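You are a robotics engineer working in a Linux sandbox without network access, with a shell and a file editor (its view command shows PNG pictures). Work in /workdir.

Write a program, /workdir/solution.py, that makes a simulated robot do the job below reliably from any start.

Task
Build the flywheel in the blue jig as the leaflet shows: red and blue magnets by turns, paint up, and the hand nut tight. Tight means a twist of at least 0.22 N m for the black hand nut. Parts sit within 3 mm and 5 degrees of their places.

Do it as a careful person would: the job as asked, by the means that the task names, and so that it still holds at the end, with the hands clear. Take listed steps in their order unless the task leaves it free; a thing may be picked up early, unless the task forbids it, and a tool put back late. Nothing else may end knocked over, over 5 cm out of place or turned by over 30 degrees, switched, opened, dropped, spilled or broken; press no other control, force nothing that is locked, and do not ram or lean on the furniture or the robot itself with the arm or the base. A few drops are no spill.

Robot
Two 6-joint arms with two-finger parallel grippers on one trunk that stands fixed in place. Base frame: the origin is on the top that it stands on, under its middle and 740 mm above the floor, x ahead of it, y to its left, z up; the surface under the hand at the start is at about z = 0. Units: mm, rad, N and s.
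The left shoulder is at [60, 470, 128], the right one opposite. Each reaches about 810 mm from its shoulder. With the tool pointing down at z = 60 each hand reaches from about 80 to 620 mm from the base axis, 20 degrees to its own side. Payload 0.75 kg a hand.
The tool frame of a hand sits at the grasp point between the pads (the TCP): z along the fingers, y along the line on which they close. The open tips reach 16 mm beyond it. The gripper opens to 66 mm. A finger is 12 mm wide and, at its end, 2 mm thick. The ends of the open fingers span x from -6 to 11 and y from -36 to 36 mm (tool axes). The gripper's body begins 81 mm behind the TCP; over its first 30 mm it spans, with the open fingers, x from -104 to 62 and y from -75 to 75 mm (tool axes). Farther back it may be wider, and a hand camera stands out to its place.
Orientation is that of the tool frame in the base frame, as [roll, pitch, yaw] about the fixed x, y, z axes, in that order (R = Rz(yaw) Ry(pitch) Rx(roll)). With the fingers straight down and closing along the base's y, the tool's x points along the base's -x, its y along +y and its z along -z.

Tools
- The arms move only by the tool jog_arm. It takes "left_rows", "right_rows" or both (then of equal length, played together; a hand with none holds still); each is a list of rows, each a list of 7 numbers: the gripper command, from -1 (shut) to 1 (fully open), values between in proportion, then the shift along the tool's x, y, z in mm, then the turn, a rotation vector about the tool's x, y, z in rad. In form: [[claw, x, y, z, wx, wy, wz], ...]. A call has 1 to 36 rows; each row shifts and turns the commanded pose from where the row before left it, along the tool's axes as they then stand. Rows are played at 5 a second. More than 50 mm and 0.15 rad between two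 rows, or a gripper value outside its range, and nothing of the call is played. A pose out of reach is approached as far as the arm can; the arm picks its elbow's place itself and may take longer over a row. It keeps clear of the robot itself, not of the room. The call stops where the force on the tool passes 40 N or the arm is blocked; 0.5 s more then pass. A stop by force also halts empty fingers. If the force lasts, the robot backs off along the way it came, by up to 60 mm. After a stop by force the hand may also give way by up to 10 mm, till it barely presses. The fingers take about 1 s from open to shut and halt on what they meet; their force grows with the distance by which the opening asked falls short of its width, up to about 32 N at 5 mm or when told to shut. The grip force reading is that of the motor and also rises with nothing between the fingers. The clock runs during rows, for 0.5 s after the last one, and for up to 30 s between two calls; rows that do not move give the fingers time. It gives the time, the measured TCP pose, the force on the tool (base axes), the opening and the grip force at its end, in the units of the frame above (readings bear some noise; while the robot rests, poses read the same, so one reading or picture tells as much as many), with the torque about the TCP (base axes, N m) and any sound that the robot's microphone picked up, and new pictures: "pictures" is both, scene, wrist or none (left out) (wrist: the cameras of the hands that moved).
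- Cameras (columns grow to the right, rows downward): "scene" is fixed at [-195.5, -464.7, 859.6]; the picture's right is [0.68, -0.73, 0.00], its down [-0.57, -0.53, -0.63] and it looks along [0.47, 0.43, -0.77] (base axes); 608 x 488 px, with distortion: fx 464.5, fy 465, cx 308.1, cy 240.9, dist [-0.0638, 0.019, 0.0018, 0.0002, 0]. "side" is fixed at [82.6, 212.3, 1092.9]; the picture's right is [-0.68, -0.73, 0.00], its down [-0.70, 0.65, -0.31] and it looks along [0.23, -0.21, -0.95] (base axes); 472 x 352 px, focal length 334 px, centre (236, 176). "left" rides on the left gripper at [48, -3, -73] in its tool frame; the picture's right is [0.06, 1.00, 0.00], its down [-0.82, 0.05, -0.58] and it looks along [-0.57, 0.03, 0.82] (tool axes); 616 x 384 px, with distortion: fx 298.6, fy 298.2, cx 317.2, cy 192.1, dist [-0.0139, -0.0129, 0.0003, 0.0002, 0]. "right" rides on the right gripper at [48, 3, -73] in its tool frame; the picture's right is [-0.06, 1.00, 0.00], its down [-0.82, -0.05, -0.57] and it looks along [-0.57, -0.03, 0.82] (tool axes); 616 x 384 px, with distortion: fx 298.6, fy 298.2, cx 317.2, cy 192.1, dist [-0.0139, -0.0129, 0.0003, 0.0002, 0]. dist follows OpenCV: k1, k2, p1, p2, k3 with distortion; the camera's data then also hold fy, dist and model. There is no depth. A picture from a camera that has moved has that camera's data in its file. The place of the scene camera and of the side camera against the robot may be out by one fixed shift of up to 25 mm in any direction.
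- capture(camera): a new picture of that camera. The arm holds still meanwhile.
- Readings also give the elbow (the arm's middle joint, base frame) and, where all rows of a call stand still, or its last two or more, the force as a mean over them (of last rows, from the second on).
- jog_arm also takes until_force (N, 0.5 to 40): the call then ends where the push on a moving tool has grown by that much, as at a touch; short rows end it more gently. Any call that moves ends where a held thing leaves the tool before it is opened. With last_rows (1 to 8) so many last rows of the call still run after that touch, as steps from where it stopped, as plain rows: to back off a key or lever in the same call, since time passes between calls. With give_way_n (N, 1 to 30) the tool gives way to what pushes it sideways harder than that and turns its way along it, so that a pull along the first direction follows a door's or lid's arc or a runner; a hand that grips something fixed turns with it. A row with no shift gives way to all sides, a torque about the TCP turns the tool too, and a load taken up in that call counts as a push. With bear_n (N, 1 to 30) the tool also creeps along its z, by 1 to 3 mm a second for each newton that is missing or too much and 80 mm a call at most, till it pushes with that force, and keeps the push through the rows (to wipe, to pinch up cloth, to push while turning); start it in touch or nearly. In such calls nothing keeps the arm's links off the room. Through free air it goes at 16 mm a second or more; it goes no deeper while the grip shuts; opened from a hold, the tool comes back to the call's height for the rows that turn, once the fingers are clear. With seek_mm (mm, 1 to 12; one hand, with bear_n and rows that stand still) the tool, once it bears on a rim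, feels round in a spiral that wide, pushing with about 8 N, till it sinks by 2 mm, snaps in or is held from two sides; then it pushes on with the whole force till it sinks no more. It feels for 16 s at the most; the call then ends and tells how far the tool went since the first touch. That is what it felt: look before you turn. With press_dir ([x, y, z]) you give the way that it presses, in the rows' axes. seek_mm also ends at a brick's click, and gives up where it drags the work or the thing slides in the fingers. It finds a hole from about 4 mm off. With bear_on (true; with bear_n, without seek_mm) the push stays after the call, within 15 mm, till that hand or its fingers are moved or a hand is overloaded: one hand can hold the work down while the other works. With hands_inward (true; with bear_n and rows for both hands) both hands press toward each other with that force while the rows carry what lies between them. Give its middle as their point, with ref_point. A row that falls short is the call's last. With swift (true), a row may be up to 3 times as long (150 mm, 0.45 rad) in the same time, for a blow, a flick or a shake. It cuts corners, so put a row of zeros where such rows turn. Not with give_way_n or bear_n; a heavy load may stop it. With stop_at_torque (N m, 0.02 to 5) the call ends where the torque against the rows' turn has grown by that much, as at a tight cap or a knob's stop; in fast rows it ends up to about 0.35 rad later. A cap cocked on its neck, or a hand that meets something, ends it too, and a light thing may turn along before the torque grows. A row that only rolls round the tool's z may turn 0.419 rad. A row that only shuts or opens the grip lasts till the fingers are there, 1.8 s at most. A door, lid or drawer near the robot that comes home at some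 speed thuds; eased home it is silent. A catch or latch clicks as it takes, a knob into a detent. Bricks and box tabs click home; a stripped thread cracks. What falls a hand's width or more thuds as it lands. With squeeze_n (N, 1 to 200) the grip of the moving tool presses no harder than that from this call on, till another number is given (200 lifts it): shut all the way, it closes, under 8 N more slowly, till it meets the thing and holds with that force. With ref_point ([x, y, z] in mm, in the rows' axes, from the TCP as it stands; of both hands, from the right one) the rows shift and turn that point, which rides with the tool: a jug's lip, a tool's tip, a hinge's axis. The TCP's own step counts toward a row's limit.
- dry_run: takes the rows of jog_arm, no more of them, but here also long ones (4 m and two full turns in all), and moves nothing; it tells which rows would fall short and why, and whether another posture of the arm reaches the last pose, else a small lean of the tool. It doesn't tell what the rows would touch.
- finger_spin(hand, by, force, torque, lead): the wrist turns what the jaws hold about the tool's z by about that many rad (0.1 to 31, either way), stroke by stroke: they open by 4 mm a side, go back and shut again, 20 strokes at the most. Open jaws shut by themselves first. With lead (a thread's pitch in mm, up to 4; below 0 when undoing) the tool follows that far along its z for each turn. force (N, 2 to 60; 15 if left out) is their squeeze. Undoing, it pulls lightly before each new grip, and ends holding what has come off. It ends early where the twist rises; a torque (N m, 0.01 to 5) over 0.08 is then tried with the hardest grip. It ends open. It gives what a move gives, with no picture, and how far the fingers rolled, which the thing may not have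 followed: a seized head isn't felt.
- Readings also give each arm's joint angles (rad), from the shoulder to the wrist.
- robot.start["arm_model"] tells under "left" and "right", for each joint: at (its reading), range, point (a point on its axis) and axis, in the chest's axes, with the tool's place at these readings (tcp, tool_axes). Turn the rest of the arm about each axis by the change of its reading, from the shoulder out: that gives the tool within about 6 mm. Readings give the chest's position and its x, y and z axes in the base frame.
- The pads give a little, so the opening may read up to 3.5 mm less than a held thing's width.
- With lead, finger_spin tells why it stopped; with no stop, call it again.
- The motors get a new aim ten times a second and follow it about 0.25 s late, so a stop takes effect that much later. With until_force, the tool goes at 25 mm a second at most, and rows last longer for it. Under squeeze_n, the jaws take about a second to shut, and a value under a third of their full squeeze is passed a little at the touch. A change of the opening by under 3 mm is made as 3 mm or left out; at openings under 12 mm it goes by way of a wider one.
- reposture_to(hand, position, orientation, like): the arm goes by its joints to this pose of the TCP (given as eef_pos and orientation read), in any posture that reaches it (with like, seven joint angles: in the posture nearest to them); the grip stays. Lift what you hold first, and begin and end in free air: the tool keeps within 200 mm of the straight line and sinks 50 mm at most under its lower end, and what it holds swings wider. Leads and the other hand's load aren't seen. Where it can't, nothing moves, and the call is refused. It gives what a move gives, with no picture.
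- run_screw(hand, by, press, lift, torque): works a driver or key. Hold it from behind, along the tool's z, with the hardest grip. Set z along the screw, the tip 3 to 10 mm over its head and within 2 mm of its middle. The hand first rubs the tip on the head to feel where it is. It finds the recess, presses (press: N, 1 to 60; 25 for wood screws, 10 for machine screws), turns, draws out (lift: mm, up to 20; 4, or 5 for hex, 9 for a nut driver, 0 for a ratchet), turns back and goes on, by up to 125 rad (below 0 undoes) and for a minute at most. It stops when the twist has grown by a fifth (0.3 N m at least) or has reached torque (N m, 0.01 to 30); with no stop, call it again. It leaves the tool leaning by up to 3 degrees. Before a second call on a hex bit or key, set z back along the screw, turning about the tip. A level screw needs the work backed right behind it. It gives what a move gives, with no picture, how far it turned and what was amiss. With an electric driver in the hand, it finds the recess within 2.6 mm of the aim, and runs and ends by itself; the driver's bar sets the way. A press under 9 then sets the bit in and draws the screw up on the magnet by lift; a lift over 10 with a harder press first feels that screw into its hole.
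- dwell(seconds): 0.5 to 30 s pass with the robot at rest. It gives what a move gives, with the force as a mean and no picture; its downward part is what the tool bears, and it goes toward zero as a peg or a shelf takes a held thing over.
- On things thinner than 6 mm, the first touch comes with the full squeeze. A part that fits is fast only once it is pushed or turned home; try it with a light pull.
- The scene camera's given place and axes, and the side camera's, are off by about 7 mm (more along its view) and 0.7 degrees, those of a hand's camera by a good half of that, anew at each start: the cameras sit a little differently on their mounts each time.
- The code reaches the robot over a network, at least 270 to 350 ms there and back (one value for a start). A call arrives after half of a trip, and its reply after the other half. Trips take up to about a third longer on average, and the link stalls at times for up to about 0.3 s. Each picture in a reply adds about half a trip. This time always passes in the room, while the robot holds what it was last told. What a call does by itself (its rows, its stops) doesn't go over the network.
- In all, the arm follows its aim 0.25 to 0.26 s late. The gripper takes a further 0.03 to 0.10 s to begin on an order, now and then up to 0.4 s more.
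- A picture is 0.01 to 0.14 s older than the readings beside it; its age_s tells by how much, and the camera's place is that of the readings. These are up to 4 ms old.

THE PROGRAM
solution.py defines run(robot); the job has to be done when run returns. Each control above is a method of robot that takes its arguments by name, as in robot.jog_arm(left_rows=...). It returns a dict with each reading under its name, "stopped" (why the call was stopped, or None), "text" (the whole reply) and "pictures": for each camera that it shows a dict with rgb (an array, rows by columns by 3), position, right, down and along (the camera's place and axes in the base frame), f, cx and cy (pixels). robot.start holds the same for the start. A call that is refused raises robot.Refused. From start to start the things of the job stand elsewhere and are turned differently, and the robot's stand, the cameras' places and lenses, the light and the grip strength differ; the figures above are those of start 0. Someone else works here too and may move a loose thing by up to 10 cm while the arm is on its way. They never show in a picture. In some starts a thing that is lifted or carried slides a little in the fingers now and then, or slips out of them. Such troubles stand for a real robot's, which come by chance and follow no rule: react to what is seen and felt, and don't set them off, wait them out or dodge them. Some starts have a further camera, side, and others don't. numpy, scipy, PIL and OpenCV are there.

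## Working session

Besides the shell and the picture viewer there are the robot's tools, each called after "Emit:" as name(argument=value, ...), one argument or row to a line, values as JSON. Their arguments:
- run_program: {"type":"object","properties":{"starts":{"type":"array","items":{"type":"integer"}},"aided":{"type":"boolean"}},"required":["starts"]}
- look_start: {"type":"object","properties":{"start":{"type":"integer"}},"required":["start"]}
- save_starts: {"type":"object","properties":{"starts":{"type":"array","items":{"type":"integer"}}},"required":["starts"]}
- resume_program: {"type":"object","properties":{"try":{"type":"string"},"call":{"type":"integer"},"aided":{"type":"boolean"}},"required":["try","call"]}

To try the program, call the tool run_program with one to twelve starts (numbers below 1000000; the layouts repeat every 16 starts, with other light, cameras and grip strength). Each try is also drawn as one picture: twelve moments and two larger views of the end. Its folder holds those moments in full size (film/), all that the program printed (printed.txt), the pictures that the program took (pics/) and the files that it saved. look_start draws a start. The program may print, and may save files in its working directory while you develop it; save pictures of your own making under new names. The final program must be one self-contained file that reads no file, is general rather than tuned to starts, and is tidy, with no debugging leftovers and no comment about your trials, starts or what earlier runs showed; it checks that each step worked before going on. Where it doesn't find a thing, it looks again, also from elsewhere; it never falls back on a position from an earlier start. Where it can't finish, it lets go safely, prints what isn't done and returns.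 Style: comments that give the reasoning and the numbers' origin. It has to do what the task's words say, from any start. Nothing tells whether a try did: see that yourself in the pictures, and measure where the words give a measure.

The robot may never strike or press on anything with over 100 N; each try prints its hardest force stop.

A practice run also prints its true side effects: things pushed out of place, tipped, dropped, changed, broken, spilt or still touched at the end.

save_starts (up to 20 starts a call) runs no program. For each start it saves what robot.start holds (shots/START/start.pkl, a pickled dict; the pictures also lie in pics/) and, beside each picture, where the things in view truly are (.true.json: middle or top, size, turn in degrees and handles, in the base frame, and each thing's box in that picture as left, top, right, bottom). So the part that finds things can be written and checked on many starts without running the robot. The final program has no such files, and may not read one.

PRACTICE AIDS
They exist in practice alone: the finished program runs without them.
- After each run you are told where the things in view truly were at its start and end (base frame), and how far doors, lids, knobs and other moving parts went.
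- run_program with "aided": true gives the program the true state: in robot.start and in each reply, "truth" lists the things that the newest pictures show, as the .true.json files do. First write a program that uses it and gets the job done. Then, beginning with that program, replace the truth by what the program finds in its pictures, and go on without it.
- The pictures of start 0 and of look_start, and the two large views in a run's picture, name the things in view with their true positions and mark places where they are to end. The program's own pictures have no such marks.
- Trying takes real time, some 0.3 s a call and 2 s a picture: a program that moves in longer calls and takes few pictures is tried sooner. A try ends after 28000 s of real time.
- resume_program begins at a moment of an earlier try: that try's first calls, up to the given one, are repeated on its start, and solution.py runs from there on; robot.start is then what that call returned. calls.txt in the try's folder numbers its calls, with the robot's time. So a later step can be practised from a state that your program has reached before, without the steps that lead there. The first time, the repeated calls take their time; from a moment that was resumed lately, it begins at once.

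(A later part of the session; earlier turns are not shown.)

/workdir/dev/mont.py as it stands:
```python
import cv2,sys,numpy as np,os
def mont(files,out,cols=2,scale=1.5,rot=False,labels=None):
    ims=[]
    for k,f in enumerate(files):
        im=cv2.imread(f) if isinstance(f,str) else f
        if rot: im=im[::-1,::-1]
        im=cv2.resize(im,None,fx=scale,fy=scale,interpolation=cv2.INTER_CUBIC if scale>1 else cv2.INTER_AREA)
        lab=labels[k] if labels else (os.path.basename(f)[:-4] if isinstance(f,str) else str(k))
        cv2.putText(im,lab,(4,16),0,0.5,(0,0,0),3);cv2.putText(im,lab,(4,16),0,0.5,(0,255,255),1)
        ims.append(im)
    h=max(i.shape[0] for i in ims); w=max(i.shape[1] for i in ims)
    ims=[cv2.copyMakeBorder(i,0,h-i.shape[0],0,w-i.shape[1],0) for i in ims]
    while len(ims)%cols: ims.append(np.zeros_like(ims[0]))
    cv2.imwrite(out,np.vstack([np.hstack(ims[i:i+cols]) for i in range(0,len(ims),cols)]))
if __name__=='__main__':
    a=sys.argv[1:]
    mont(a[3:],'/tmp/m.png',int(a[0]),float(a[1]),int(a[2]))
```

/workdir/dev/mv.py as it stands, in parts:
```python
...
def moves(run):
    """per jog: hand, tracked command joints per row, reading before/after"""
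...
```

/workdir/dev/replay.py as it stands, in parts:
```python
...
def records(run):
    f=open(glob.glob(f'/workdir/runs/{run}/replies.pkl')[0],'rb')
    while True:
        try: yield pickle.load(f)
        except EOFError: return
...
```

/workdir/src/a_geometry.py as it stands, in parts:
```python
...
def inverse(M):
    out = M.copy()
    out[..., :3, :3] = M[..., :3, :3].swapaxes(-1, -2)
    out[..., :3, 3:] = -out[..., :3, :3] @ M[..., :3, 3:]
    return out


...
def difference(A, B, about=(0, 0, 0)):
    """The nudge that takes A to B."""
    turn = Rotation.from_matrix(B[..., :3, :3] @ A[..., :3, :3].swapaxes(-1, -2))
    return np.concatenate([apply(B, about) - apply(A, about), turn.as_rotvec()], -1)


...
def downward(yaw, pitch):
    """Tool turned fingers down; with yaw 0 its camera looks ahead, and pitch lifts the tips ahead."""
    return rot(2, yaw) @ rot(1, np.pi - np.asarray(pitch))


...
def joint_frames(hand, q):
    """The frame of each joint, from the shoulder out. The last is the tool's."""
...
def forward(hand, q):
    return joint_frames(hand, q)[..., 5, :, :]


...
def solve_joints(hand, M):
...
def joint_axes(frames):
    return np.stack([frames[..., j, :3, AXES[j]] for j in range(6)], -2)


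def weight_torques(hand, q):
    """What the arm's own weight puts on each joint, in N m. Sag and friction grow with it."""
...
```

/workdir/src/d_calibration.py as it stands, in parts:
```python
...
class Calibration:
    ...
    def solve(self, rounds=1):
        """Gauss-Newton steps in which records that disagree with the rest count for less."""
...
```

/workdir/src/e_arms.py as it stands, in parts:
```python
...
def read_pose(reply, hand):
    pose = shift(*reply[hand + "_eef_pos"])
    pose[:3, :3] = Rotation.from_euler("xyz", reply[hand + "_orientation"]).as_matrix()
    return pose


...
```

```bash
cd /workdir && cat runs/011_start0/out.txt | cut -c1-230 | tail -120; cd dev; export OMP_NUM_THREADS=1; python3 mv.py 011_start0 40 70
```

```text
18 60 ~     move 8 miss [-1.2 1.7 -1.4|0.6 -0.1 0.2] dq [ 4.5 -3.4  5.7  7.1 -9.7 -0.9] droop [ 2. -2. -2. -8.  1.  5.] w 65.9
19 64 ~     move 10 miss [-0.6 -3.9 -0.6|-0.1 0.7 0.0] dq [-9.   0.1  1.5  4.6 10.3 -9.2] droop [ 6.  7.  3. -1. -9.  4.] w 65.9
20 67 ~     move 11 miss [-1.8 1.6 0.0|-0.2 -0.1 -0.3] dq [ 6.5  2.3 -4.3 -5.1  2.5 11.5] droop [-3. 11.  5.  4.  1. -5.] w 65.9
20 67   measure jig right 0.97 0.70
20 67   measure magnet rack right 0.76 0.47
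20 67   measure magnet rack right 0.72 0.56
20 67   measure magnet rack right 0.84 0.58
20 67   measure magnet rack right 0.79 0.80
20 67   measure magnet rack right 0.79 0.54
20 67   measure rivet rack right 0.98 1.00
20 67   measure rivet rack right 0.92 0.99
21 72 ~     move 12 miss [1.7 0.6 -0.8|0.9 -0.2 0.1] dq [-10.9   3.4   1.   16.3  -7.1 -14.5] droop [ 4. -1.  1. -1.  4.  6.] w 65.9
22 76 ~     move 13 miss [-3.2 -0.4 4.8|0.3 -1.1 -0.1] dq [-13.3 -10.5   2.4  19.6   3.3 -11.8] droop [ 13.  20.   3. -19.  -4.  12.] w 65.9
22 76   measure jig left 0.93 0.81
23 80 ~     move 10 miss [0.9 -1.5 4.7|-0.5 -0.3 0.1] dq [ 0.  -3.5 -9.6 -1.1  2.2 -1.1] droop [ 1.  9.  5. -0. -1.  0.] w 65.9
23 80   measure jig left 0.88 0.88
24 85 ~     move 18 miss [-0.6 0.5 -0.5|-0.2 -0.1 -0.3] dq [ -0.9  -6.6  12.7   0.5 -11.4   2.6] droop [ 1.  6. -4. -1.  1. -1.] w 65.9
24 85   measure jig left 0.94 0.84
26 89 ~     move 9 miss [-1.0 -0.1 -0.3|-0.3 0.7 -0.1] dq [ 2.8  3.5 -0.3 -7.6  6.7  5.9] droop [ -0.  -6.   8.  -1. -10.   2.] w 65.9
27 92 ~     move 7 miss [1.5 -0.7 -3.6|-0.2 0.5 0.6] dq [ 1.8 11.9 -6.1 -5.5  1.1 -8.3] droop [ 2.  1.  8. -8. -4.  8.] w 65.9
28 95 ~     move 10 miss [1.2 1.0 1.7|-0.1 -0.5 -0.6] dq [-0.7 -7.  -0.7  8.4 -1.5  8.4] droop [  4.   2.   2. -13.  -3.  -1.] w 65.9
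29 98 ~     move 8 miss [-0.6 1.1 -1.7|0.1 -0.3 0.5] dq [ -3.1  -2.1   8.1   2.5  -2.8 -14.8] droop [ 3. -9.  1. -5. -4.  8.] w 65.9
30 103 ~     move 20 miss [-1.3 -0.2 -1.8|-0.8 0.7 -0.5] dq [  6.1   1.4   3.2 -17.4   2.4  17. ] droop [ 0.  3.  9. -3. -7. -7.] w 65.9
30 103 survey 26 views; jig (322.7 6.5 0.0 t0.0 h-0.1) [('m', '(9.8 -190.0 0.0 t0.0 h0.0)'), ('r', '(24.5 -335.3 0.0 t0.0 h0.1)')] leaflet None
30 103   part cup 0.44 (132.6 109.0 -0.5 t0.0 h120.0)
30 103   part cage 0.53 (339.3 350.8 -0.0 t0.0 h28.1)
30 103   part bar 0.70 (481.6 -90.0 -0.0 t0.0 h29.0)
30 103   part red magnet 0.74 (224.9 -102.5 -0.0 t0.0 h100.8)
30 103   part red magnet 0.71 (314.1 -156.8 5.5 t0.0 h0.0)
30 103   part red magnet 0.65 (396.4 -156.9 5.5 t0.0 h0.0)
30 103   part red magnet 0.61 (121.6 -26.2 -0.0 t0.0 h0.0)
30 103   part blue magnet 0.78 (182.6 -240.1 -0.0 t0.0 h-100.8)
30 103   part blue magnet 0.76 (476.2 -209.7 -0.0 t0.0 h-72.0)
30 103   part blue magnet 0.70 (356.9 -210.2 5.5 t0.0 h0.0)
30 103   part blue magnet 0.68 (304.2 -255.1 -0.0 t0.0 h-14.4)
30 103   part hub 0.73 (369.3 198.9 -0.0 t0.0 h38.3)
30 103   part nut 0.57 (481.4 -319.9 -0.0 t0.0 h15.0)
30 103   part liner 0.67 (548.4 363.9 -0.0 t0.0 h0.0)
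30 103   part rivet 0.63 (498.1 -240.3 -0.0 t0.0 h0.0)
30 103   part rivet 0.63 (503.6 -373.7 -0.0 t0.0 h0.0)
30 103   part rivet 0.62 (104.8 -270.1 -0.0 t0.0 h0.0)
30 103   part rivet 0.62 (386.0 -388.6 -0.0 t0.0 h0.0)
30 103   part rivet 0.61 (221.2 -389.6 -0.0 t0.0 h0.0)
30 103   part rivet 0.59 (248.7 -331.9 -0.0 t0.0 h0.0)
30 103 PART cup (132.6 109.0 -0.5 t0.0 h120.0) right cost 0.5
31 135 ~     move 8 miss [0.6 2.7 -1.7|-0.0 0.1 0.3] dq [11.4  4.1  2.4  0.  -4.4  6.3] droop [  6.  -6.  12. -20.  -5.  10.] w 65.9
32 140 ~     move 17 miss [-0.0 -0.8 -0.7|-0.6 -1.6 0.0] dq [ 10.2   5.3  -8.8 -29.2  10.8   6.8] droop [-7. 18.  2. 14. -3. -8.] w 65.9
32 140    examine cup 0.50 0.66 0.97 (132.1 110.2 -0.0 t2.1 h118.1)
32 140    plan cost 0.7 lean 10 opening 13.3 goal 1
33 142 ~     move 5 miss [0.6 0.4 2.3|0.5 0.3 -0.3] dq [-3.5 -6.3  3.5  7.  -5.4  0.7] droop [  3.  22.  -7. -14.   7.  -2.] w 13.8
33 142    pregrasp 0.30 0.42 0.75 [-2.1 1.1 0.9|0.2 -0.6 -0.5]
33 142 TROUBLE the part has gone
35 145 ~     move 4 miss [0.7 -1.6 -1.3|-0.3 -0.2 -0.4] dq [-0.1 -0.1  4.6 -4.4  1.7  7.7] droop [-0. 16. -3. -7.  2. -1.] w 18.9
35 145 PART cup (132.1 110.2 -0.0 t2.1 h118.1) right cost 0.7
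36 148 ~     move 5 miss [-1.5 1.3 -1.3|0.0 -0.2 0.5] dq [  3.9   8.5 -11.7  -2.6   3.1  -5.4] droop [ -0.  18.  -1. -10.   3.   4.] w 65.9
36 148    examine cup 0.51 0.67 1.00 (132.0 109.9 0.2 t2.1 h118.1)
36 148    plan cost 0.8 lean 10 opening 13.3 goal 1
37 151 ~     move 7 miss [0.7 -2.2 1.4|-0.1 0.3 -0.5] dq [-3.4 -7.9  9.2  4.5  0.6  4. ] droop [  3.  24. -12. -12.   6.  -1.] w 13.4
37 151    pregrasp 0.36 0.75 0.75 [-1.8 -1.0 3.5|1.1 0.7 0.2]
38 153 ~     move 5 miss [0.3 1.0 1.9|0.6 -0.1 0.1] dq [-0.3 -6.   4.7 -0.5 -9.4 -1.8] droop [ 0. 16. -3. -8.  7.  3.] w 13.4
39 154 ~     move 1 miss [0.1 0.7 1.5|0.5 -0.1 -0.0] dq [ 0.  -4.9  4.1 -0.4 -7.3  1.5] droop [ 0. 16. -3. -8.  7.  3.] w 13.4
40 155    grip 3.5 of 3.3 off [-0.5 0.8 -1.4|-0.4 -0.2 0.1] moved [0.5 0.0 0.2|0.1 -0.0 -0.3]
41 157 ~     move 4 miss [-1.8 5.0 -10.7|0.3 0.2 0.6] dq [  2.8  24.8  -8.    4.2 -21.5  -7.3] droop [ 0. 16. -3. -8.  7.  3.] w 3.8
41 157    feel 0.84 0.82 [-0.1 -0.2 1.8|0.6 -0.2 -0.1]
42 158 TROUBLE the arm stopped: stopped in row 3 (right hand): the force on the tool passed its limit at 40 N (the readings are from after the stop); the commanded pose is now the measured one
44 162 ~     move 5 miss [-1.0 -3.8 17.8|1.2 0.1 -0.9] dq [ -0.3 -42.6  15.6   3.4   7.4  13.7] droop [  3.  41. -11.  -3. -15.  -5.] w 9.3
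45 166 ~     move 16 miss [-3.7 -3.8 -7.5|1.8 1.3 -0.1] dq [-41.9   7.3  21.6  30.1  -1.  -43.7] droop [  3. -15.   4.   0.  -8.   9.] w 65.6
47 172 ~     move 17 miss [0.7 -2.1 0.8|0.3 -1.3 -0.3] dq [-14.8   3.7  -8.   27.1   0.2 -20.9] droop [ 17.   2.  15. -20.  -9.  16.] w 65.9
47 172 PART cup (125.0 108.1 -0.5 t0.0 h120.0) right cost 0.5
48 177 ~     move 17 miss [-1.2 -2.3 -1.9|-1.3 0.2 -0.3] dq [  9.9  -0.5   6.9 -23.2  -1.6  16.9] droop [ 3.  1.  7.  7. -9. -4.] w 65.9
49 181 ~     move 17 miss [-13.4 4.4 7.7|1.0 -2.1 -0.6] dq [ 37.5   0.  -27.5 -36.2   4.3  42.6] droop [-38.   8.  25.  29.  -9. -34.] w 65.6
49 181    examine cup 0.56 0.77 1.00 (127.0 111.0 3.0 t0.3 h119.7)
49 181    plan cost 0.6 lean 10 opening 13.3 goal 1
50 184 ~     move 5 miss [-0.7 0.3 -0.7|0.2 0.2 -0.1] dq [-0.2 -0.7  3.6  4.3 -5.7  1.1] droop [-2.  7. -1. -6. -4.  8.] w 12.8
50 184    pregrasp 0.43 0.87 0.77 [-2.2 -0.4 0.9|-0.3 -0.3 -0.1]
51 186 ~     move 5 miss [-0.8 1.8 2.3|0.1 -0.1 0.3] dq [  2.1   1.9 -11.4  -0.2   7.3  -4.4] droop [ -2.   6.   2.  -2. -10.   9.] w 12.8
52 187 ~     move 1 miss [-0.2 1.3 1.5|0.1 -0.1 -0.2] dq [ 1.5  1.5 -7.7 -2.2  4.2  5.9] droop [ -2.   6.   2.  -2. -10.   9.] w 12.8
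53 188 ~       truth flywheel cup [122.0, 115.0, 17.0] yaw -152.0 tilt 0
53 188    grip 3.5 of 3.3 off [-0.8 1.3 -1.4|-0.0 -0.2 0.3] moved [0.9 0.7 -0.1|-0.1 -0.0 -0.5]
54 190 ~       truth flywheel cup [122.0, 122.0, 53.0] yaw -152.0 tilt 1
54 190 ~     move 4 miss [0.5 7.4 8.4|2.1 -0.1 0.0] dq [ -0.3  -7.1 -13.2   3.1 -17.1  -0.3] droop [ -2.   6.   2.  -2. -10.   9.] w 3.5
54 190    feel 0.81 0.85 [-0.9 -0.3 2.0|1.3 -0.5 1.6]
55 194 ~       truth flywheel cup [312.0, 7.0, 119.0] yaw -90.0 tilt 1
55 194 ~     move 13 miss [-7.9 -3.6 7.4|0.5 2.1 0.4] dq [ -5.  -24.5  23.8  35.6  17.3  -6.3] droop [ -2.  -0. -11.   2. -30.   9.] w 3.5
55 194    feel 0.81 0.85 [0.0 -0.0 0.2|-0.0 -0.2 0.0]
55 194    jig 0.97 0.39 [-0.5 0.0 -0.5|-0.1 0.0 -0.1]
55 194    hover [-8.4 -3.7 72.2|0.8 2.2 0.4]
56 196 ~       truth flywheel cup [320.0, 12.0, 64.0] yaw -90.0 tilt 1
56 196 ~     move 7 miss [-0.5 1.8 1.1|0.0 -0.2 0.6] dq [  3.1   4.4 -11.7  -1.7   5.9  -6.2] droop [ -7. -23.  12.  39. -12.   3.] w 3.5
56 196    feel 0.82 0.85 [0.1 0.0 -0.0|0.2 -0.1 -0.0]
56 196    jig 0.91 0.25 [-0.7 -0.4 -0.6|0.0 0.2 -0.0]
56 196    hover [-0.1 1.7 17.0|0.0 -0.6 0.5]
57 198 ~       truth flywheel cup [318.0, 11.0, 61.0] yaw -91.0 tilt 1
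57 198 ~     move 1 miss [-1.6 0.4 -2.3|-0.2 0.2 -0.4] dq [ 3.1  1.   5.5 -1.1 -3.8  9.4] droop [ -4. -20.   2.  38.  -7.  -2.] w 3.5
57 198    feel 0.82 0.85 [0.0 -0.0 -0.1|0.1 -0.2 0.0]
57 198    jig 0.90 0.22 [-0.7 -0.2 -0.9|0.0 0.2 -0.1]
57 198    hover [-1.7 0.5 14.2|-0.0 0.1 -0.4]
58 199 ~       truth flywheel cup [319.0, 9.0, 61.0] yaw -90.0 tilt 1
58 199 ~     move 1 miss [-1.1 -1.8 -1.6|-0.3 0.3 -0.3] dq [-0.4 -4.  12.4  0.4 -2.3  3.7] droop [ -3. -19.   5.  37.  -9.   3.] w 3.5
58 199    feel 0.83 0.85 [0.0 -0.0 -0.0|0.0 -0.0 0.0]
58 199    jig 0.93 0.23 [-0.7 -0.2 -0.8|0.0 0.2 -0.1]
58 199    hover [-1.3 -1.7 14.6|-0.3 0.2 -0.3]
59 201 ~       truth flywheel cup [320.0, 10.0, 62.0] yaw -90.0 tilt 1
59 201 ~     move 1 miss [0.4 -0.1 -0.4|-0.2 0.1 -0.1] dq [-0.3  4.5 -7.4 -1.5  6.3  3.7] droop [ -3. -21.  11.  37. -10.   4.] w 3.5
59 201    feel 0.82 0.85 [0.0 0.0 0.0|0.0 -0.1 -0.0]
59 201    jig 0.88 0.24 [-0.7 -0.0 -0.9|-0.0 0.2 -0.1]
59 201    hover [0.4 -0.1 15.8|-0.1 0.1 -0.1]
60 203 ~       truth flywheel cup [320.0, 11.0, 48.0] yaw -90.0 tilt 1
60 203 ~     move 5 miss [0.3 0.3 1.2|0.1 -0.2 0.3] dq [ 0.5 -0.5 -3.1 -1.8  1.3 -3.6] droop [ -3. -19.   8.  37.  -7.   6.] w 3.5
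60 203    down [0.4 0.2 1.0|0.1 -0.2 0.3]
61 204 ~       truth flywheel cup [320.0, 10.0, 47.0] yaw -90.0 tilt 0
61 204 ~     move 3 miss [0.1 0.4 -0.5|-0.5 -1.2 0.7] dq [  7.6  -1.5   2.4 -21.7  -6.5  -3.4] droop [ -3. -19.   8.  37.  -7.   6.] w 3.5
61 204    borne [0.9 -0.4 -1.3|-0.5 -1.2 0.8]
62 206 TROUBLE the arm stopped: stopped in row 1 (right hand): the force on the tool passed its limit at 40 N (the readings are from after the stop); the commanded pose is now the measured one
64 209 ~       truth flywheel cup [321.0, 10.0, 47.0] yaw -90.0 tilt 0
64 209 ~     move 4 miss [3.7 -4.1 -5.9|-1.9 -1.2 1.0] dq [  2.4  12.9  -8.9 -35.4  11.4  -9.7] droop [ -3. -19.   8.  37.  -7.   6.] w 14.1
65 210 TROUBLE the arm stopped: stopped in row 5 (right hand): the force on the tool passed its limit at 40 N (the readings are from after the stop); the commanded pose is now the measured one
66 214 ~       truth flywheel cup [320.0, 9.0, 47.0] yaw -90.0 tilt 0
66 214 ~     move 13 miss [3.3 2.0 -14.6|0.8 1.9 -0.5] dq [ -1.9  39.7  17.8  13.3 -24.5   3. ] droop [ -1. -37.  -0.   4.   4.  -3.] w 65.9
66 214 END cpu 40
41 r 5 dt 1.8 way [  0 -29 -37   4  48  -9] lag [ 1.7 84.8 10.8 -9.1  4.4 -3.5] q [ 1.4  0.7  1.1 -0.1  1.3  1.2] F [1.9, 23.0, -20.2] 
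42 r 15 dt 1.7 way [ -72    5   31   33  -35 -219] lag [ 534.1   69.5  166.7 -272.7  -76.1 1612.1] q [ 1.4  0.7  1.1 -0.1  1.3  1.2] F [-0.4, 1.1, -1.6] STOP
43 r 1 dt 1.3 way [0 0 0 0 0 0] lag [ 0.7  1.4 -1.4 -1.8 -1.1  8.1] q [ 1.4  0.7  1.1 -0.1  1.3  1.2] F [0.3, 1.8, 0.7] 
44 r 5 dt 2.0 way [  0 -32 -37   4  78  -6] lag [  0.4  13.1   9.   -3.  -11.5  12.3] q [ 1.4  0.6  1.1 -0.1  1.4  1.2] F [0.1, 6.7, -3.1] 
45 r 16 dt 4.1 way [-347 -224  139   37  103 -297] lag [-36.9  -1.1  21.5  27.  -12.6 -31.7] q [-0.1 -0.4  2.1  0.1  1.5 -0.1] F [9.3, 0.7, 0.0] 
46 l 1 dt 1.0 way [0 0 0 0 0 0] lag [ 17.8  -0.9  16.5 -19.1 -12.7  16.2] q [ 0.  -0.4  2.1 -0.   1.5 -0. ] F [0.1, 0.4, 0.4] 
47 l 18 dt 4.8 way [-126   38  -11   -6  -34   75] lag [ 5.2 -4.1 12.5 10.2 -3.8 -7.6] q [-1.2 -0.   2.  -0.   1.1  0.7] F [-2.9, 8.1, -0.3] 
48 l 17 dt 5.0 way [ 207  -52   -6    6   71 -121] lag [ 10.5   7.8  19.6 -19.  -15.1  15.2] q [ 0.  -0.4  2.1 -0.   1.5 -0. ] F [2.6, -0.3, -3.4] 
49 r 18 dt 4.4 way [ 117  143 -245   -2   99   57] lag [-2.8 -7.2  2.  -3.5 -8.3  5.5] q [1.5 0.8 0.6 0.  1.7 0.7] F [-1.6, -21.5, -6.1] 
50 r 6 dt 2.6 way [ -41  -54  233  -58 -221  119] lag [ 0.2 20.7 -1.7  1.6 -6.   5.5] q [ 1.4  0.6  1.2 -0.1  1.2  0.9] F [2.5, 18.5, 0.1] 
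51 r 5 dt 2.0 way [  0  30  39  -4 -68  12] lag [ -1.8  -6.5 -13.2   1.3   1.4   1.1] q [ 1.4  0.7  1.2 -0.1  1.2  0.9] F [-0.8, 1.8, 4.7] 
52 r 1 dt 1.0 way [ -4 -29   0   2   0   0] lag [ 1.7 22.5 -9.5 -2.2 -1.7 11.4] q [ 1.4  0.7  1.2 -0.1  1.2  0.9] F [2.0, 16.2, -2.0] 
53 r 1 dt 1.2 way [0 0 0 0 0 0] lag [ 3.8 21.5 -7.3 -2.5 -3.9  5.8] q [ 1.4  0.7  1.2 -0.1  1.2  0.9] F [-0.8, 2.8, 0.0] 
54 r 5 dt 1.9 way [  0 -29 -37   6  48  -9] lag [ -0.1  42.7  10.4 -10.2  -6.5   8.8] q [ 1.4  0.6  1.2 -0.1  1.2  0.9] F [2.6, 4.4, -13.1] 
55 r 14 dt 3.8 way [ -70  -11    1   37  -14 -221] lag [ -5.1  17.6  22.9   2.4 -13.    0.6] q [ 0.9  0.7  0.8  0.2  1.5 -0.7] F [13.1, 16.6, -2.3] 
56 r 8 dt 2.7 way [  0   7  51   1 -57  -7] lag [-5.9 -7.3 10.8  2.8 -6.9 -5. ] q [ 0.9  0.8  0.9  0.2  1.4 -0.7] F [1.0, 1.1, -1.9] 
57 r 2 dt 1.4 way [ -9 -30   6   7   1   8] lag [  0.7  22.5  18.1   1.5 -12.1  -0.8] q [ 0.9  0.8  0.9  0.2  1.4 -0.7] F [13.0, 18.2, -5.6] 
58 r 2 dt 1.5 way [ -1  33 -17  -2  16  -9] lag [ -1.  -11.6  35.2   3.9 -21.2   3.9] q [ 0.9  0.8  0.9  0.2  1.4 -0.7] F [-9.6, -12.3, -7.0] 
59 r 2 dt 1.5 way [ 2  2 -9 -3  2 -2] lag [ -3.2  -5.2  23.    5.1 -13.7   5.6] q [ 0.9  0.8  0.9  0.2  1.4 -0.7] F [-13.7, -16.5, -7.3] 
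60 r 5 dt 2.0 way [  2   6  34   3 -41  -7] lag [-4.8 -8.1 13.9  0.1 -8.  -0.1] q [ 0.9  0.8  0.9  0.2  1.3 -0.7] F [0.6, 0.3, -0.1] 
61 r 4 dt 1.7 way [ -3  33  18 -40  -8  -1] lag [  5.4 -42.7   1.6  19.7  -7.9   0.7] q [ 0.9  0.8  0.9  0.2  1.3 -0.7] F [-4.5, -4.8, 17.4] 
62 r 1 dt 1.4 way [0 0 0 0 0 0] lag [  4.9 -33.3   8.1  14.7 -13.    6.4] q [ 0.9  0.8  0.9  0.2  1.3 -0.7] F [5.3, 6.3, 4.1] STOP
63 r 1 dt 1.3 way [0 0 0 0 0 0] lag [-0.9 -0.5  1.2  2.3 -1.4 -1.7] q [ 0.9  0.8  0.9  0.2  1.3 -0.7] F [5.0, 7.4, 1.9] 
64 r 4 dt 1.6 way [  0 -12 -67 -39  80   3] lag [ 1.5  8.9  3.8  4.1  0.5 -6.8] q [ 0.9  0.8  0.9  0.1  1.4 -0.7] F [-4.7, -4.8, -4.4] 
65 r 15 dt 1.6 way [-194 -218  119  -13  124  136] lag [ 912.   954.9 -863.4   92.  -212.  -524.5] q [ 0.9  0.6  1.2  0.2  1.3 -0.6] F [-10.7, -7.6, -0.5] STOP
66 r 13 dt 3.8 way [-218 -223  116  -20  136  124] lag [ -0.6   8.8  12.4  19.8 -24.8  -3.1] q [-0.  -0.4  2.1  0.1  1.5 -0. ] F [8.9, -0.1, 2.0] 
```

```bash
cd /workdir/dev; export OMP_NUM_THREADS=1; cat > lagfit.py <<'E'
from mv import *
import core as c
def jac(h,q):
    F=c.joint_frames(h,q);ax=c.joint_axes(F)
    return np.vstack([np.cross(ax,-F[:,:3,3]+np.array([300,0,200.])).T,ax.T])  # twist about fixed point
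def ways(m,w):
    for a,b in zip(m['qc'],m['qc'][1:]): w=np.clip(w+(b-a)/np.array([2.5,12,6,3,5,2.7])*1e3,-1,1)
    return w
if __name__=='__main__':
  np.set_printoptions(precision=1,suppress=True,linewidth=200)
  D=[];seg=0
  for run in sys.argv[1:]:
    M=moves(run)
    for h in c.SIDE:
        w=np.zeros(6);k=0
        for m in M:
            if m['h']!=h: continue
            if m['r']['stopped'] or m['r'][h+'_grip_width']<12: break
            w=ways(m,w)
            if len(m['qc'])>3: D.append((seg,h,m['q1'],(m['q1']-m['qc'][-1])*1e3,w,m['qc'][-2]-m['qc'][-3],m['qc'][-3]-m['qc'][-4],run,m['n']));k+=1
        print(run,h,k,'start',c.difference(c.downward(0,0),c.read_pose(next(records(run))[2],h))[3:]*1e3);seg+=1
  A=[];y=[]
  for s,h,q,lag,w,v,v2,_,_ in D:
    tau=c.weight_torques(h,q);R=np.zeros((6,seg*6+36));R[:,s*6:s*6+6]=np.linalg.inv(jac(h,q))*np.array([1e3]*3+[1]*3)
    for j in range(6): R[j,seg*6+j*6:][:6]=[1,tau[j],-w[j],-w[j]*abs(tau[j]),-v[j]*10,0]
    A.append(R);y.append(lag)
  A=np.vstack(A);y=np.hstack(y);x=np.linalg.solve(A.T@A+np.eye(A.shape[1])*1e-2,A.T@y)
  print('E');print(x[:seg*6].reshape(-1,6));print('const tau play play*tau vel');print(x[seg*6:].reshape(6,6));r=(y-A@x).reshape(-1,6);print('rms',r.std(0),'raw',y.reshape(-1,6).std(0))
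E
python3 lagfit.py 011_start0 011_start8 011_start10 011_start12
```

```text
011_start0 left 12 start [13.6  7.  -6.6]
011_start0 right 25 start [-6.6 10.   4.6]
011_start8 left 13 start [13.6 10.  -5.7]
011_start8 right 19 start [-10.6  11.    3.7]
011_start10 left 9 start [ 0.6 16.   0.6]
011_start10 right 23 start [-5.6 10.  -0.4]
011_start12 left 24 start [13.6  9.  -5.7]
011_start12 right 19 start [-8.6 10.   1.6]
E
[[  1.    0.4   9.4 -18.1 -11.1   1.7]
 [ -0.5   0.6   6.8   8.7 -11.5  -0.2]
 [  0.4   0.7  10.1 -16.2 -12.5   1.1]
 [ -0.1   0.8   7.1  10.9 -13.6   0.6]
 [  1.    0.2   3.6  -1.1 -15.9  -0.8]
 [  0.4   1.4   5.4   3.6 -11.6   0.7]
 [ -1.2  -0.1   7.1 -16.2   0.3  -7.5]
 [  0.3   0.8   6.4   7.4 -12.1   1.3]]
const tau play play*tau vel
[[ -1.6   0.    2.1   0.    3.5   0. ]
 [  6.2   1.6   0.2   1.6   1.8   0. ]
 [-19.2   7.  -13.2   4.9   5.3   0. ]
 [ -0.2  -0.3   0.5   7.7  17.8   0. ]
 [ -1.3   2.4   2.4   0.5   7.7   0. ]
 [ -1.3  -5.4   1.    6.5   8.4   0. ]]
rms [2.5 6.  4.4 4.  3.6 5. ] raw [ 4.2 14.   9.   9.2  7.   8.5]
```

```bash
cd /workdir/dev; export OMP_NUM_THREADS=1; cat > lagfit2.py <<'E'
from lagfit import *
np.set_printoptions(precision=1,suppress=True,linewidth=220)
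run=sys.argv[1];M=moves(run);st=next(records(run))[2]
for h in c.SIDE:
    P0=c.read_pose(st,h);T0=c.downward(0,0).copy();T0[:3,3]=P0[:3,3]+[0,0,float(sys.argv[2])];E=T0@c.inverse(P0);print(h,P0[:3,3],'start lag',(c.solve_joints(h,P0)-c.solve_joints(h,T0))*1e3)
    for m in M:
        if m['h']!=h: continue
        if m['r']['stopped']: break
        qc=c.solve_joints(h,E@c.forward(h,m['qc']));k=min(len(qc),5)
        print('%2d'%m['n'],'%2d'%len(qc),'d',((qc[-1]-qc[-k])*1e3).round().astype(int),'\tlag',((m['q1']-qc[-1])*1e3).round().astype(int),'\ttau',c.weight_torques(h,m['q1'])[1:5],'q',m['q1'].round(1),m['r'][h+'_contact_force'])
E
python3 lagfit2.py 011_start0 7; python3 lagfit2.py 011_start10 6
```

```text
left [281.4  62.  279.6] start lag [-0.2  1.  23.6  0.5 -9.3  6.6]
 1 13 d [ 321 -212  281   -4  -64  320] 	lag [ 4 26 -8 -3  0  7] 	tau [2.7 3.9 0.  0.1] q [ 0.  -0.4  2.1 -0.   1.5  0. ] [7.5, -0.4, 3.7]
22 15 d [-117  136 -211    4   73    0] 	lag [  2  -4  30  -2 -14   8] 	tau [ 8.5  4.  -0.   0.1] q [-1.1  0.6  1.   0.   1.6 -0. ] [-7.4, 15.2, -4.3]
23 12 d [ 26 -15  36 -34 -29 221] 	lag [-3 31  1  4  3  3] 	tau [8.  3.9 0.2 0.1] q [-0.9  0.5  1.2 -0.2  1.4  1.2] [10.8, -14.4, 2.0]
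24 20 d [ -26    0    1   31    0 -226] 	lag [  2  21  20  -5 -13  10] 	tau [ 7.9  3.9 -0.2  0.1] q [-1.2  0.5  1.2  0.2  1.4 -1.3] [7.2, -16.3, 1.4]
25  2 d [0 0 0 0 0 0] 	lag [  2  20  21  -5 -13  11] 	tau [ 7.9  3.9 -0.2  0.1] q [-1.2  0.5  1.2  0.2  1.4 -1.3] [6.0, -17.2, 1.1]
26 11 d [208 -88 106 -99  87 170] 	lag [-3 23  1  5 -8  7] 	tau [ 5.6  3.6  0.1 -0.1] q [-0.4  0.1  1.7 -0.2  1.7 -0.6] [8.5, -3.3, -0.3]
27  9 d [ 36  51 -89  63 -86 166] 	lag [-2 10  4 -5  4 -2] 	tau [ 7.   4.  -0.   0.2] q [-0.3  0.3  1.4 -0.   1.4 -0. ] [-9.4, 2.7, -2.2]
28 12 d [ -85 -112  119   37   77   96] 	lag [  9  13  -1   1 -10  13] 	tau [ 2.9  3.6 -0.1 -0.1] q [-0.7 -0.3  2.1  0.2  1.6  0.5] [6.9, -4.0, 0.6]
29 10 d [-72 -90  58  30  10 104] 	lag [ 14   0   8   1 -13   8] 	tau [ 0.9  3.7 -0.1 -0.1] q [-1.  -0.6  2.4  0.3  1.6  0.9] [3.3, -4.7, 3.0]
30 22 d [  56   79 -120  -21   17 -133] 	lag [ 0  3 15 -6 -8 15] 	tau [ 7.   4.  -0.1  0.1] q [-0.3  0.3  1.3  0.   1.4 -0.7] [-12.1, 4.2, -3.4]
31  9 d [ 133 -300  246  -18   88  311] 	lag [  8  17   4  -3 -15  11] 	tau [ 2.6  3.9 -0.   0.1] q [ 0.  -0.4  2.1  0.   1.5 -0. ] [7.5, -0.3, 1.4]
46  2 d [0 0 0 0 0 0] 	lag [ 10  12  12  -5 -14  14] 	tau [ 2.6  3.9 -0.   0.1] q [ 0.  -0.4  2.1 -0.   1.5 -0. ] [0.1, 0.4, 0.4]
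47 19 d [-126   39  -12   -4  -33   74] 	lag [ 8  2 23  7 -4  3] 	tau [4.5 3.7 0.1 0.1] q [-1.2 -0.   2.  -0.   1.1  0.7] [-2.9, 8.1, -0.3]
48 18 d [ 211  -52   -4    5   72 -117] 	lag [  3  20  15  -5 -16  13] 	tau [2.6 3.9 0.  0.1] q [ 0.  -0.4  2.1 -0.   1.5 -0. ] [2.6, -0.3, -3.4]
right [ 337.5 -244.9  274.1] start lag [ -0.6   4.1  18.7   1.1 -10.9  -5.1]
 2 12 d [  66  113 -107   -1   -8 -129] 	lag [  0  -4  32   0 -14   0] 	tau [8.2 4.  0.  0.1] q [ 1.   0.5  1.1 -0.   1.5 -0. ] [-7.3, -11.4, -1.8]
 3 11 d [ -53  -33   73   95  -77 -258] 	lag [  7  26  16  -9 -11   4] 	tau [ 7.3  3.9 -0.3  0.1] q [ 0.8  0.4  1.4  0.4  1.2 -1.1] [9.8, 11.1, 0.9]
 4 14 d [  46   92 -184  -84  113 -129] 	lag [  3  -7  40   1 -22   6] 	tau [ 8.9  3.8 -0.  -0. ] q [ 1.1  0.7  0.7 -0.1  1.7 -1.9] [-9.1, -17.8, -5.9]
 5 24 d [ 13 -22  43 -11 -32 223] 	lag [-1 27 11  2 -7 -3] 	tau [7.1 3.9 0.2 0.2] q [ 1.3  0.3  1.5 -0.2  1.2  1.1] [4.6, 14.6, 1.1]
 6 12 d [ -33  145 -289   68  180  167] 	lag [  4 -11  49   1 -28  -9] 	tau [ 9.   3.8  0.  -0. ] q [1.1 0.8 0.6 0.1 1.7 1.8] [-9.2, -18.7, -5.7]
 7  2 d [0 0 0 0 0 0] 	lag [  3 -10  48   1 -27 -10] 	tau [ 9.   3.8  0.  -0. ] q [1.1 0.8 0.6 0.1 1.8 1.8] [-8.4, -16.2, -5.4]
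 8 10 d [ -12   -1   -2   94   27 -127] 	lag [  3  21  37  -8 -17  -4] 	tau [ 9.   3.7 -0.2 -0. ] q [1.  0.8 0.6 0.5 1.9 1.3] [4.6, 8.1, -1.6]
 9  7 d [122  -1   8   1  -4  -5] 	lag [  1  10  48  -9 -21 -17] 	tau [ 8.9  3.8 -0.2 -0. ] q [1.3 0.8 0.6 0.5 1.9 1.3] [4.3, 14.2, 3.2]
10 14 d [-142  -76  111  -62   15 -226] 	lag [  2  30   2   1 -10   1] 	tau [ 6.   3.6 -0.1 -0.2] q [ 0.4  0.2  1.6  0.1  1.8 -0. ] [4.9, 3.6, -2.0]
11  9 d [ 161 -134  144   -5   -2    0] 	lag [-6 14  8 -1 -8 -9] 	tau [ 3.2  3.6 -0.1 -0.2] q [ 0.9 -0.2  2.1  0.1  1.7 -0. ] [5.7, 6.2, 1.3]
12 16 d [ -89   74 -117   -6  -14   91] 	lag [ 1  2 22  4 -3 -5] 	tau [7.  4.  0.  0.1] q [0.2 0.3 1.3 0.  1.4 0.7] [-9.9, -2.6, -1.6]
13  8 d [-48  14  -5 100 132 -47] 	lag [  2   2  21  -4 -18  -3] 	tau [ 7.   3.7 -0.1 -0.1] q [0.1 0.4 1.3 0.3 1.8 0.6] [-6.8, -0.4, -0.8]
14 12 d [ 122  112 -207   29   57  135] 	lag [  0 -20  67  -8 -32 -19] 	tau [ 9.   3.8 -0.2 -0. ] q [0.8 0.8 0.6 0.5 1.9 1.3] [-13.7, -13.9, -5.3]
15 12 d [  70  -27   41  -76  -43 -113] 	lag [ 1 28 20  0 -7  4] 	tau [8.5 4.  0.1 0.1] q [1.2 0.6 0.9 0.  1.6 0.7] [8.0, 20.5, 4.5]
16 17 d [  23   -1    3   14   -2 -166] 	lag [  3  26  21  -6 -10   4] 	tau [ 8.4  4.  -0.2  0.1] q [ 1.4  0.6  0.9  0.1  1.6 -0.8] [1.1, 2.8, -2.6]
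17 16 d [-13 -48  74  20  25 163] 	lag [  4  22  11  -5 -12  -8] 	tau [ 5.6  3.7 -0.1 -0.1] q [1.3 0.1 1.6 0.3 1.7 0.5] [2.1, 11.3, -0.4]
18 10 d [-166 -168  142  -56   47 -155] 	lag [  5   8  12   0 -21  -3] 	tau [ 1.9  3.6 -0.1 -0.1] q [ 0.7 -0.5  2.3  0.1  1.7 -0. ] [5.5, 5.5, 0.3]
19 12 d [ -43  152 -231  -12    1  137] 	lag [  1   1  25   5 -13 -12] 	tau [7.  4.  0.1 0.1] q [0.5 0.3 1.3 0.  1.4 0.7] [-9.3, -4.7, -2.0]
20 13 d [  78   49  -84    8   29 -119] 	lag [  2  -3  34   0 -18   4] 	tau [ 8.4  4.  -0.1  0.2] q [ 0.9  0.6  0.9  0.1  1.6 -0. ] [-9.8, -13.6, -4.2]
21 13 d [-285 -266  231    5   71   -5] 	lag [ -2  18   7   5 -17  -8] 	tau [ 2.6  4.  -0.1  0.1] q [-0.  -0.4  2.1  0.1  1.5 -0.1] [7.8, 0.0, 2.0]
32 19 d [ 112  161 -277   -2  116   53] 	lag [  2  -9  50  -3 -26  -8] 	tau [9.3 3.9 0.  0.1] q [1.5 0.8 0.6 0.1 1.7 0.6] [-2.0, -20.6, -4.6]
33  7 d [ -18  -56  227  -72 -210  158] 	lag [ 4 32 15  5 -9 -7] 	tau [8.7 3.9 0.1 0.1] q [ 1.4  0.7  1.1 -0.1  1.3  1. ] [2.7, 19.5, -1.0]
34  2 d [0 0 0 0 0 0] 	lag [ 4 32 14  5 -8 -3] 	tau [8.7 3.9 0.1 0.1] q [ 1.4  0.7  1.1 -0.1  1.3  1. ] [2.8, 17.9, -1.4]
35  5 d [  0 -18 -61   9  79 -13] 	lag [  4  31  29  -5 -16   7] 	tau [8.6 3.9 0.1 0.1] q [ 1.4  0.6  1.1 -0.1  1.3  1. ] [0.6, 3.7, -6.4]
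36  7 d [  14  125 -299   77  208 -144] 	lag [  3  -8  49  -7 -29  -2] 	tau [9.4 3.9 0.  0.1] q [1.4 0.8 0.6 0.1 1.7 0.6] [-1.2, -13.5, -2.3]
37  9 d [  -1  -28  130  -55 -107  187] 	lag [ 5 32 15  4 -5 -3] 	tau [8.6 3.8 0.2 0. ] q [ 1.4  0.7  1.1 -0.1  1.3  1.2] [2.3, 18.7, -1.4]
38  6 d [  0  57  45 -10 -73  19] 	lag [  2  -2  17   4 -13  -6] 	tau [8.6 3.8 0.2 0.1] q [ 1.4  0.7  1.2 -0.1  1.2  1.2] [-0.1, 0.7, 3.2]
39  2 d [ 2  0 -9  5  8  0] 	lag [  1  -1  25  -1 -19  -2] 	tau [8.6 3.8 0.2 0.1] q [ 1.4  0.7  1.2 -0.1  1.2  1.2] [-0.8, -9.7, 0.9]
40  2 d [0 0 0 0 0 0] 	lag [  2   0  25  -1 -18  -6] 	tau [8.6 3.8 0.2 0.1] q [ 1.4  0.7  1.2 -0.1  1.2  1.2] [-1.9, -13.0, 0.6]
41  6 d [  0 -28 -39   4  49  -9] 	lag [  4  85  33   0 -11  -6] 	tau [8.7 3.8 0.2 0.1] q [ 1.4  0.7  1.1 -0.1  1.3  1.2] [1.9, 23.0, -20.2]
left [396.6 470.7 289.3] start lag [-0.4  6.6 12.9  0.6 -3.5 -0.8]
 1  6 d [  -2 -272  514   -3 -249   -2] 	lag [-3 14  2  4  2 -4] 	tau [ 2.7  4.  -0.   0.1] q [-0.  -0.4  2.1  0.   1.5 -0. ] [8.1, 0.3, 4.1]
23 17 d [-105  132 -208    2   62   -7] 	lag [ 0  8 15 -3 -4  0] 	tau [ 9.   4.1 -0.   0.2] q [-1.1  0.7  0.8  0.   1.4 -0.1] [-7.6, 18.2, -4.6]
24 13 d [ 30  21 -29 -44  12 210] 	lag [ -3   0  28   3 -11  -1] 	tau [9.3 4.  0.3 0.1] q [-1.   0.8  0.7 -0.2  1.5  1.2] [-8.0, 13.1, -2.4]
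25 18 d [ -43   -6   14   69   -9 -244] 	lag [  0  33  15  -1 -10   2] 	tau [ 9.1  4.  -0.3  0.1] q [-1.4  0.7  0.8  0.4  1.4 -1.1] [4.8, -24.9, 1.9]
26  2 d [0 0 0 0 0 0] 	lag [  0  33  15  -1 -10   2] 	tau [ 9.1  4.  -0.3  0.1] q [-1.4  0.7  0.8  0.4  1.4 -1.1] [5.1, -23.0, 3.3]
27 13 d [130 -54  52 -40  28 -60] 	lag [-2 32  2  0 -4  2] 	tau [ 7.3  3.9 -0.2  0. ] q [-0.6  0.4  1.2  0.2  1.5 -1.4] [13.1, -8.5, 1.7]
28  8 d [  79  -51   99 -165    8   97] 	lag [ -4  26   5   4 -10  -6] 	tau [ 6.3  3.8  0.1 -0.1] q [-0.4  0.2  1.5 -0.3  1.5 -1.2] [10.9, -5.0, 0.4]
29 12 d [-137 -170  117   10   76   47] 	lag [  2  10   5  -1 -10   2] 	tau [ 1.1  3.7  0.1 -0.1] q [-1.1 -0.6  2.4 -0.2  1.6 -0.9] [3.8, -6.0, 2.0]
30 13 d [  80  147 -224   55   30   33] 	lag [ -2  -1  28  -8 -12   1] 	tau [ 7.1  4.  -0.2  0.1] q [-0.6  0.3  1.3  0.1  1.4 -0.7] [-11.5, 7.2, -4.6]
31 10 d [ 210 -268  223  -22   76  280] 	lag [ -2  13   7  -2 -10  -7] 	tau [ 2.6  4.  -0.1  0.1] q [-0.  -0.4  2.1  0.1  1.5  0. ] [7.7, -1.1, 2.4]
right [ 283.  -391.2  295.2] start lag [ 1.6  2.7 18.4 -2.  -9.8  1.6]
 2 12 d [122 123 -70  -1 -56 -74] 	lag [ -2   8  23  -2 -13  -2] 	tau [ 6.3  3.9 -0.   0.1] q [ 1.   0.2  1.6 -0.   1.3 -0.1] [-5.9, -7.5, -1.7]
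 3 11 d [ -66  -10   35   80  -47 -273] 	lag [ 3 30  6 -7 -6 -1] 	tau [ 5.9  3.8 -0.3  0.1] q [ 0.7  0.2  1.7  0.4  1.1 -1.3] [7.7, 7.3, 0.0]
 4 13 d [  36   51  -95  -63   67 -132] 	lag [ -2  10  18  -3 -10   7] 	tau [ 7.4  3.8 -0.1 -0.1] q [ 0.9  0.4  1.3 -0.   1.5 -2. ] [-6.9, -9.5, -3.1]
 5 24 d [ 23 -22  37 -25 -30 236] 	lag [-1 29  6 -1 -3  1] 	tau [5.6 3.8 0.3 0.1] q [ 1.2  0.1  1.8 -0.3  1.   1. ] [3.4, 8.5, -0.4]
 6 13 d [ -32   60 -112   59   84  128] 	lag [  2  10  18  -3 -10  -6] 	tau [ 7.3  3.8  0.1 -0. ] q [1.  0.4 1.3 0.  1.5 1.8] [-6.3, -9.9, -3.5]
 7  2 d [0 0 0 0 0 0] 	lag [  2  11  17  -3 -10  -6] 	tau [ 7.3  3.8  0.1 -0. ] q [1.  0.4 1.3 0.  1.5 1.8] [-5.7, -8.2, -2.9]
 8 10 d [   3   12  -30   86   47 -133] 	lag [ -2   9  16  -8 -11   5] 	tau [ 7.6  3.8 -0.1 -0.1] q [1.  0.5 1.2 0.4 1.7 1.2] [-6.6, -9.6, -4.3]
 9 10 d [-124  -76  109  -39   24 -186] 	lag [  6  25  10  -4 -14   6] 	tau [ 5.7  3.6 -0.1 -0.1] q [0.6 0.1 1.6 0.2 1.7 0.5] [7.4, 6.9, -0.2]
10 14 d [-50  37 -65 -44 -23 130] 	lag [ 5  4 23  3 -8  0] 	tau [7.2 3.9 0.2 0. ] q [ 0.2  0.4  1.3 -0.1  1.5  1.4] [-10.0, -1.8, -1.5]
11 10 d [-105  -97  133   69   53 -221] 	lag [  6  20   7  -5 -13   9] 	tau [ 4.4  3.6 -0.1 -0.1] q [-0.2 -0.1  1.9  0.2  1.7  0.5] [9.6, -2.1, 0.2]
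12 18 d [ 129  131 -239   16   88   74] 	lag [ -3   5  29  -6 -10  -4] 	tau [ 9.   3.7 -0.1 -0. ] q [1.3 0.8 0.6 0.4 1.9 1.3] [-5.2, -18.8, -4.5]
13  9 d [ -24  -48   70 -119  -72 -181] 	lag [ 4 37  9 -2 -4  6] 	tau [8.5 4.  0.1 0.1] q [ 1.2  0.6  0.9 -0.1  1.6  0.7] [6.0, 19.6, 3.0]
14  9 d [-112   12   -9   94  114  -14] 	lag [  5   8  20  -6 -17  -2] 	tau [ 8.4  3.7 -0.1 -0.1] q [0.8 0.6 0.9 0.2 2.  0.6] [-2.5, -2.6, -0.5]
15 12 d [ 145 -127  161  -10  -24  -26] 	lag [ -2  19  11   0 -13   3] 	tau [ 4.3  3.6 -0.1 -0.1] q [ 1.5 -0.1  1.9  0.2  1.7  0.5] [0.2, 4.9, -0.7]
16  9 d [-192 -126  100  -61   46 -177] 	lag [  8  13   7   3 -17   7] 	tau [ 1.9  3.6 -0.  -0.2] q [ 0.9 -0.4  2.2  0.   1.7 -0. ] [2.3, 5.8, 1.2]
17 17 d [-131  103 -154   27   43   74] 	lag [ 3  6 17 -8 -7 -5] 	tau [ 7.   3.7 -0.1 -0.1] q [-0.1  0.4  1.3  0.2  1.8  0.6] [-12.1, 2.0, -3.3]
18  9 d [ 112  -10    2  -83 -108   38] 	lag [ 1 27 13 -3 -6  5] 	tau [7.1 4.  0.1 0.1] q [ 0.2  0.3  1.3 -0.1  1.4  0.7] [12.3, 1.4, 1.8]
19 24 d [  87   25  -42    8   18 -108] 	lag [ -4   7  23  -6 -10   2] 	tau [ 8.5  4.  -0.1  0.1] q [ 1.4  0.6  0.9  0.   1.6 -0.8] [-1.9, -14.9, -4.7]
20  9 d [ -27   70 -118 -140   96 -209] 	lag [ 3 13 12  5 -3  3] 	tau [ 9.   3.7  0.1 -0. ] q [ 1.3  0.8  0.6 -0.4  1.9 -1.4] [-4.3, -18.5, -4.8]
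21  8 d [-148  -46   67  169  -61  -16] 	lag [  3  35  13  -8 -10   2] 	tau [ 8.6  3.8 -0.2  0. ] q [ 0.9  0.6  0.8  0.1  1.7 -1.4] [7.3, 10.2, 0.2]
22 21 d [-128 -131  105  -11   33  196] 	lag [  1  14   9  -1 -13  -3] 	tau [ 2.6  3.9 -0.   0.1] q [-0.  -0.4  2.1  0.   1.5 -0. ] [7.5, 0.2, 2.5]
32 16 d [ 124   95 -124   -6   12   19] 	lag [ -3   8  22  -1 -10   0] 	tau [8.  4.  0.  0.2] q [ 1.2  0.5  1.3 -0.   1.2  0.2] [-4.1, -11.8, -1.9]
33  6 d [  57  168 -160   11  -14  -23] 	lag [-2 13 15 -4 -3  2] 	tau [9.  4.  0.  0.2] q [ 1.3  0.7  1.1 -0.   1.2  0.1] [-3.4, -12.9, 0.9]
34  6 d [ -1  53  47  -4 -74   4] 	lag [ 1 11  6  1  0 -3] 	tau [9.  3.9 0.  0.2] q [ 1.3  0.7  1.1 -0.   1.1  0.1] [-0.2, 2.1, 3.6]
35  2 d [ 5  0 -8 -2  0  0] 	lag [-5 14 12  0  1 -1] 	tau [9.  3.9 0.  0.2] q [ 1.3  0.7  1.1 -0.   1.1  0.1] [-2.7, -13.6, -0.4]
36  2 d [0 0 0 0 0 0] 	lag [-2 15 10 -2 -7 20] 	tau [9.  3.9 0.  0.2] q [ 1.3  0.7  1.1 -0.   1.1  0.1] [0.5, 2.4, 3.7]
37  6 d [  0 -27 -38  -5  53  -3] 	lag [ -1  55  31   2 -12  10] 	tau [8.9 4.  0.  0.2] q [ 1.3  0.7  1.1 -0.   1.2  0.1] [2.5, 6.5, -12.3]
38 12 d [-56 -58 151  16 -61 -89] 	lag [-1 26 19  4 -8  3] 	tau [ 6.6  3.9 -0.   0.2] q [ 1.1  0.2  1.6  0.   1.1 -0.2] [3.0, 5.7, -2.3]
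39  8 d [  0  23  32   2 -55  -1] 	lag [-2 18  7 -2  0  9] 	tau [ 6.7  3.7 -0.   0.2] q [ 1.1  0.3  1.7  0.   1.  -0.2] [0.1, -0.8, -1.4]
40  4 d [-10   2  12   7 -10  -3] 	lag [ 4 17  9 -5  0 10] 	tau [ 6.6  3.7 -0.   0.2] q [ 1.1  0.3  1.7  0.   1.  -0.2] [-0.8, 0.1, -0.6]
41  6 d [ -1  21  20   5 -40  -5] 	lag [ 5 17  9 -7 -2 11] 	tau [ 6.7  3.6 -0.   0.2] q [ 1.1  0.3  1.7  0.   0.9 -0.2] [-1.6, -2.1, -2.1]
42  5 d [ 0 28 11 22 28  4] 	lag [ -1  -3  -9 -12 -19  -1] 	tau [ 6.7  3.6 -0.   0.2] q [ 1.1  0.3  1.7  0.   1.  -0.3] [2.3, 3.2, 11.0]
43  2 d [0 0 0 0 0 0] 	lag [-2  8 -4 -5 -9 -4] 	tau [ 6.7  3.6 -0.   0.2] q [ 1.1  0.3  1.7  0.   1.  -0.3] [0.3, -0.1, 6.4]
44  5 d [  0 -45 -42   9  89  -1] 	lag [-16  40  11  -8  -8  -5] 	tau [ 6.7  3.6 -0.   0.1] q [ 1.   0.3  1.7  0.   1.1 -0.3] [4.5, 2.4, -8.7]
```

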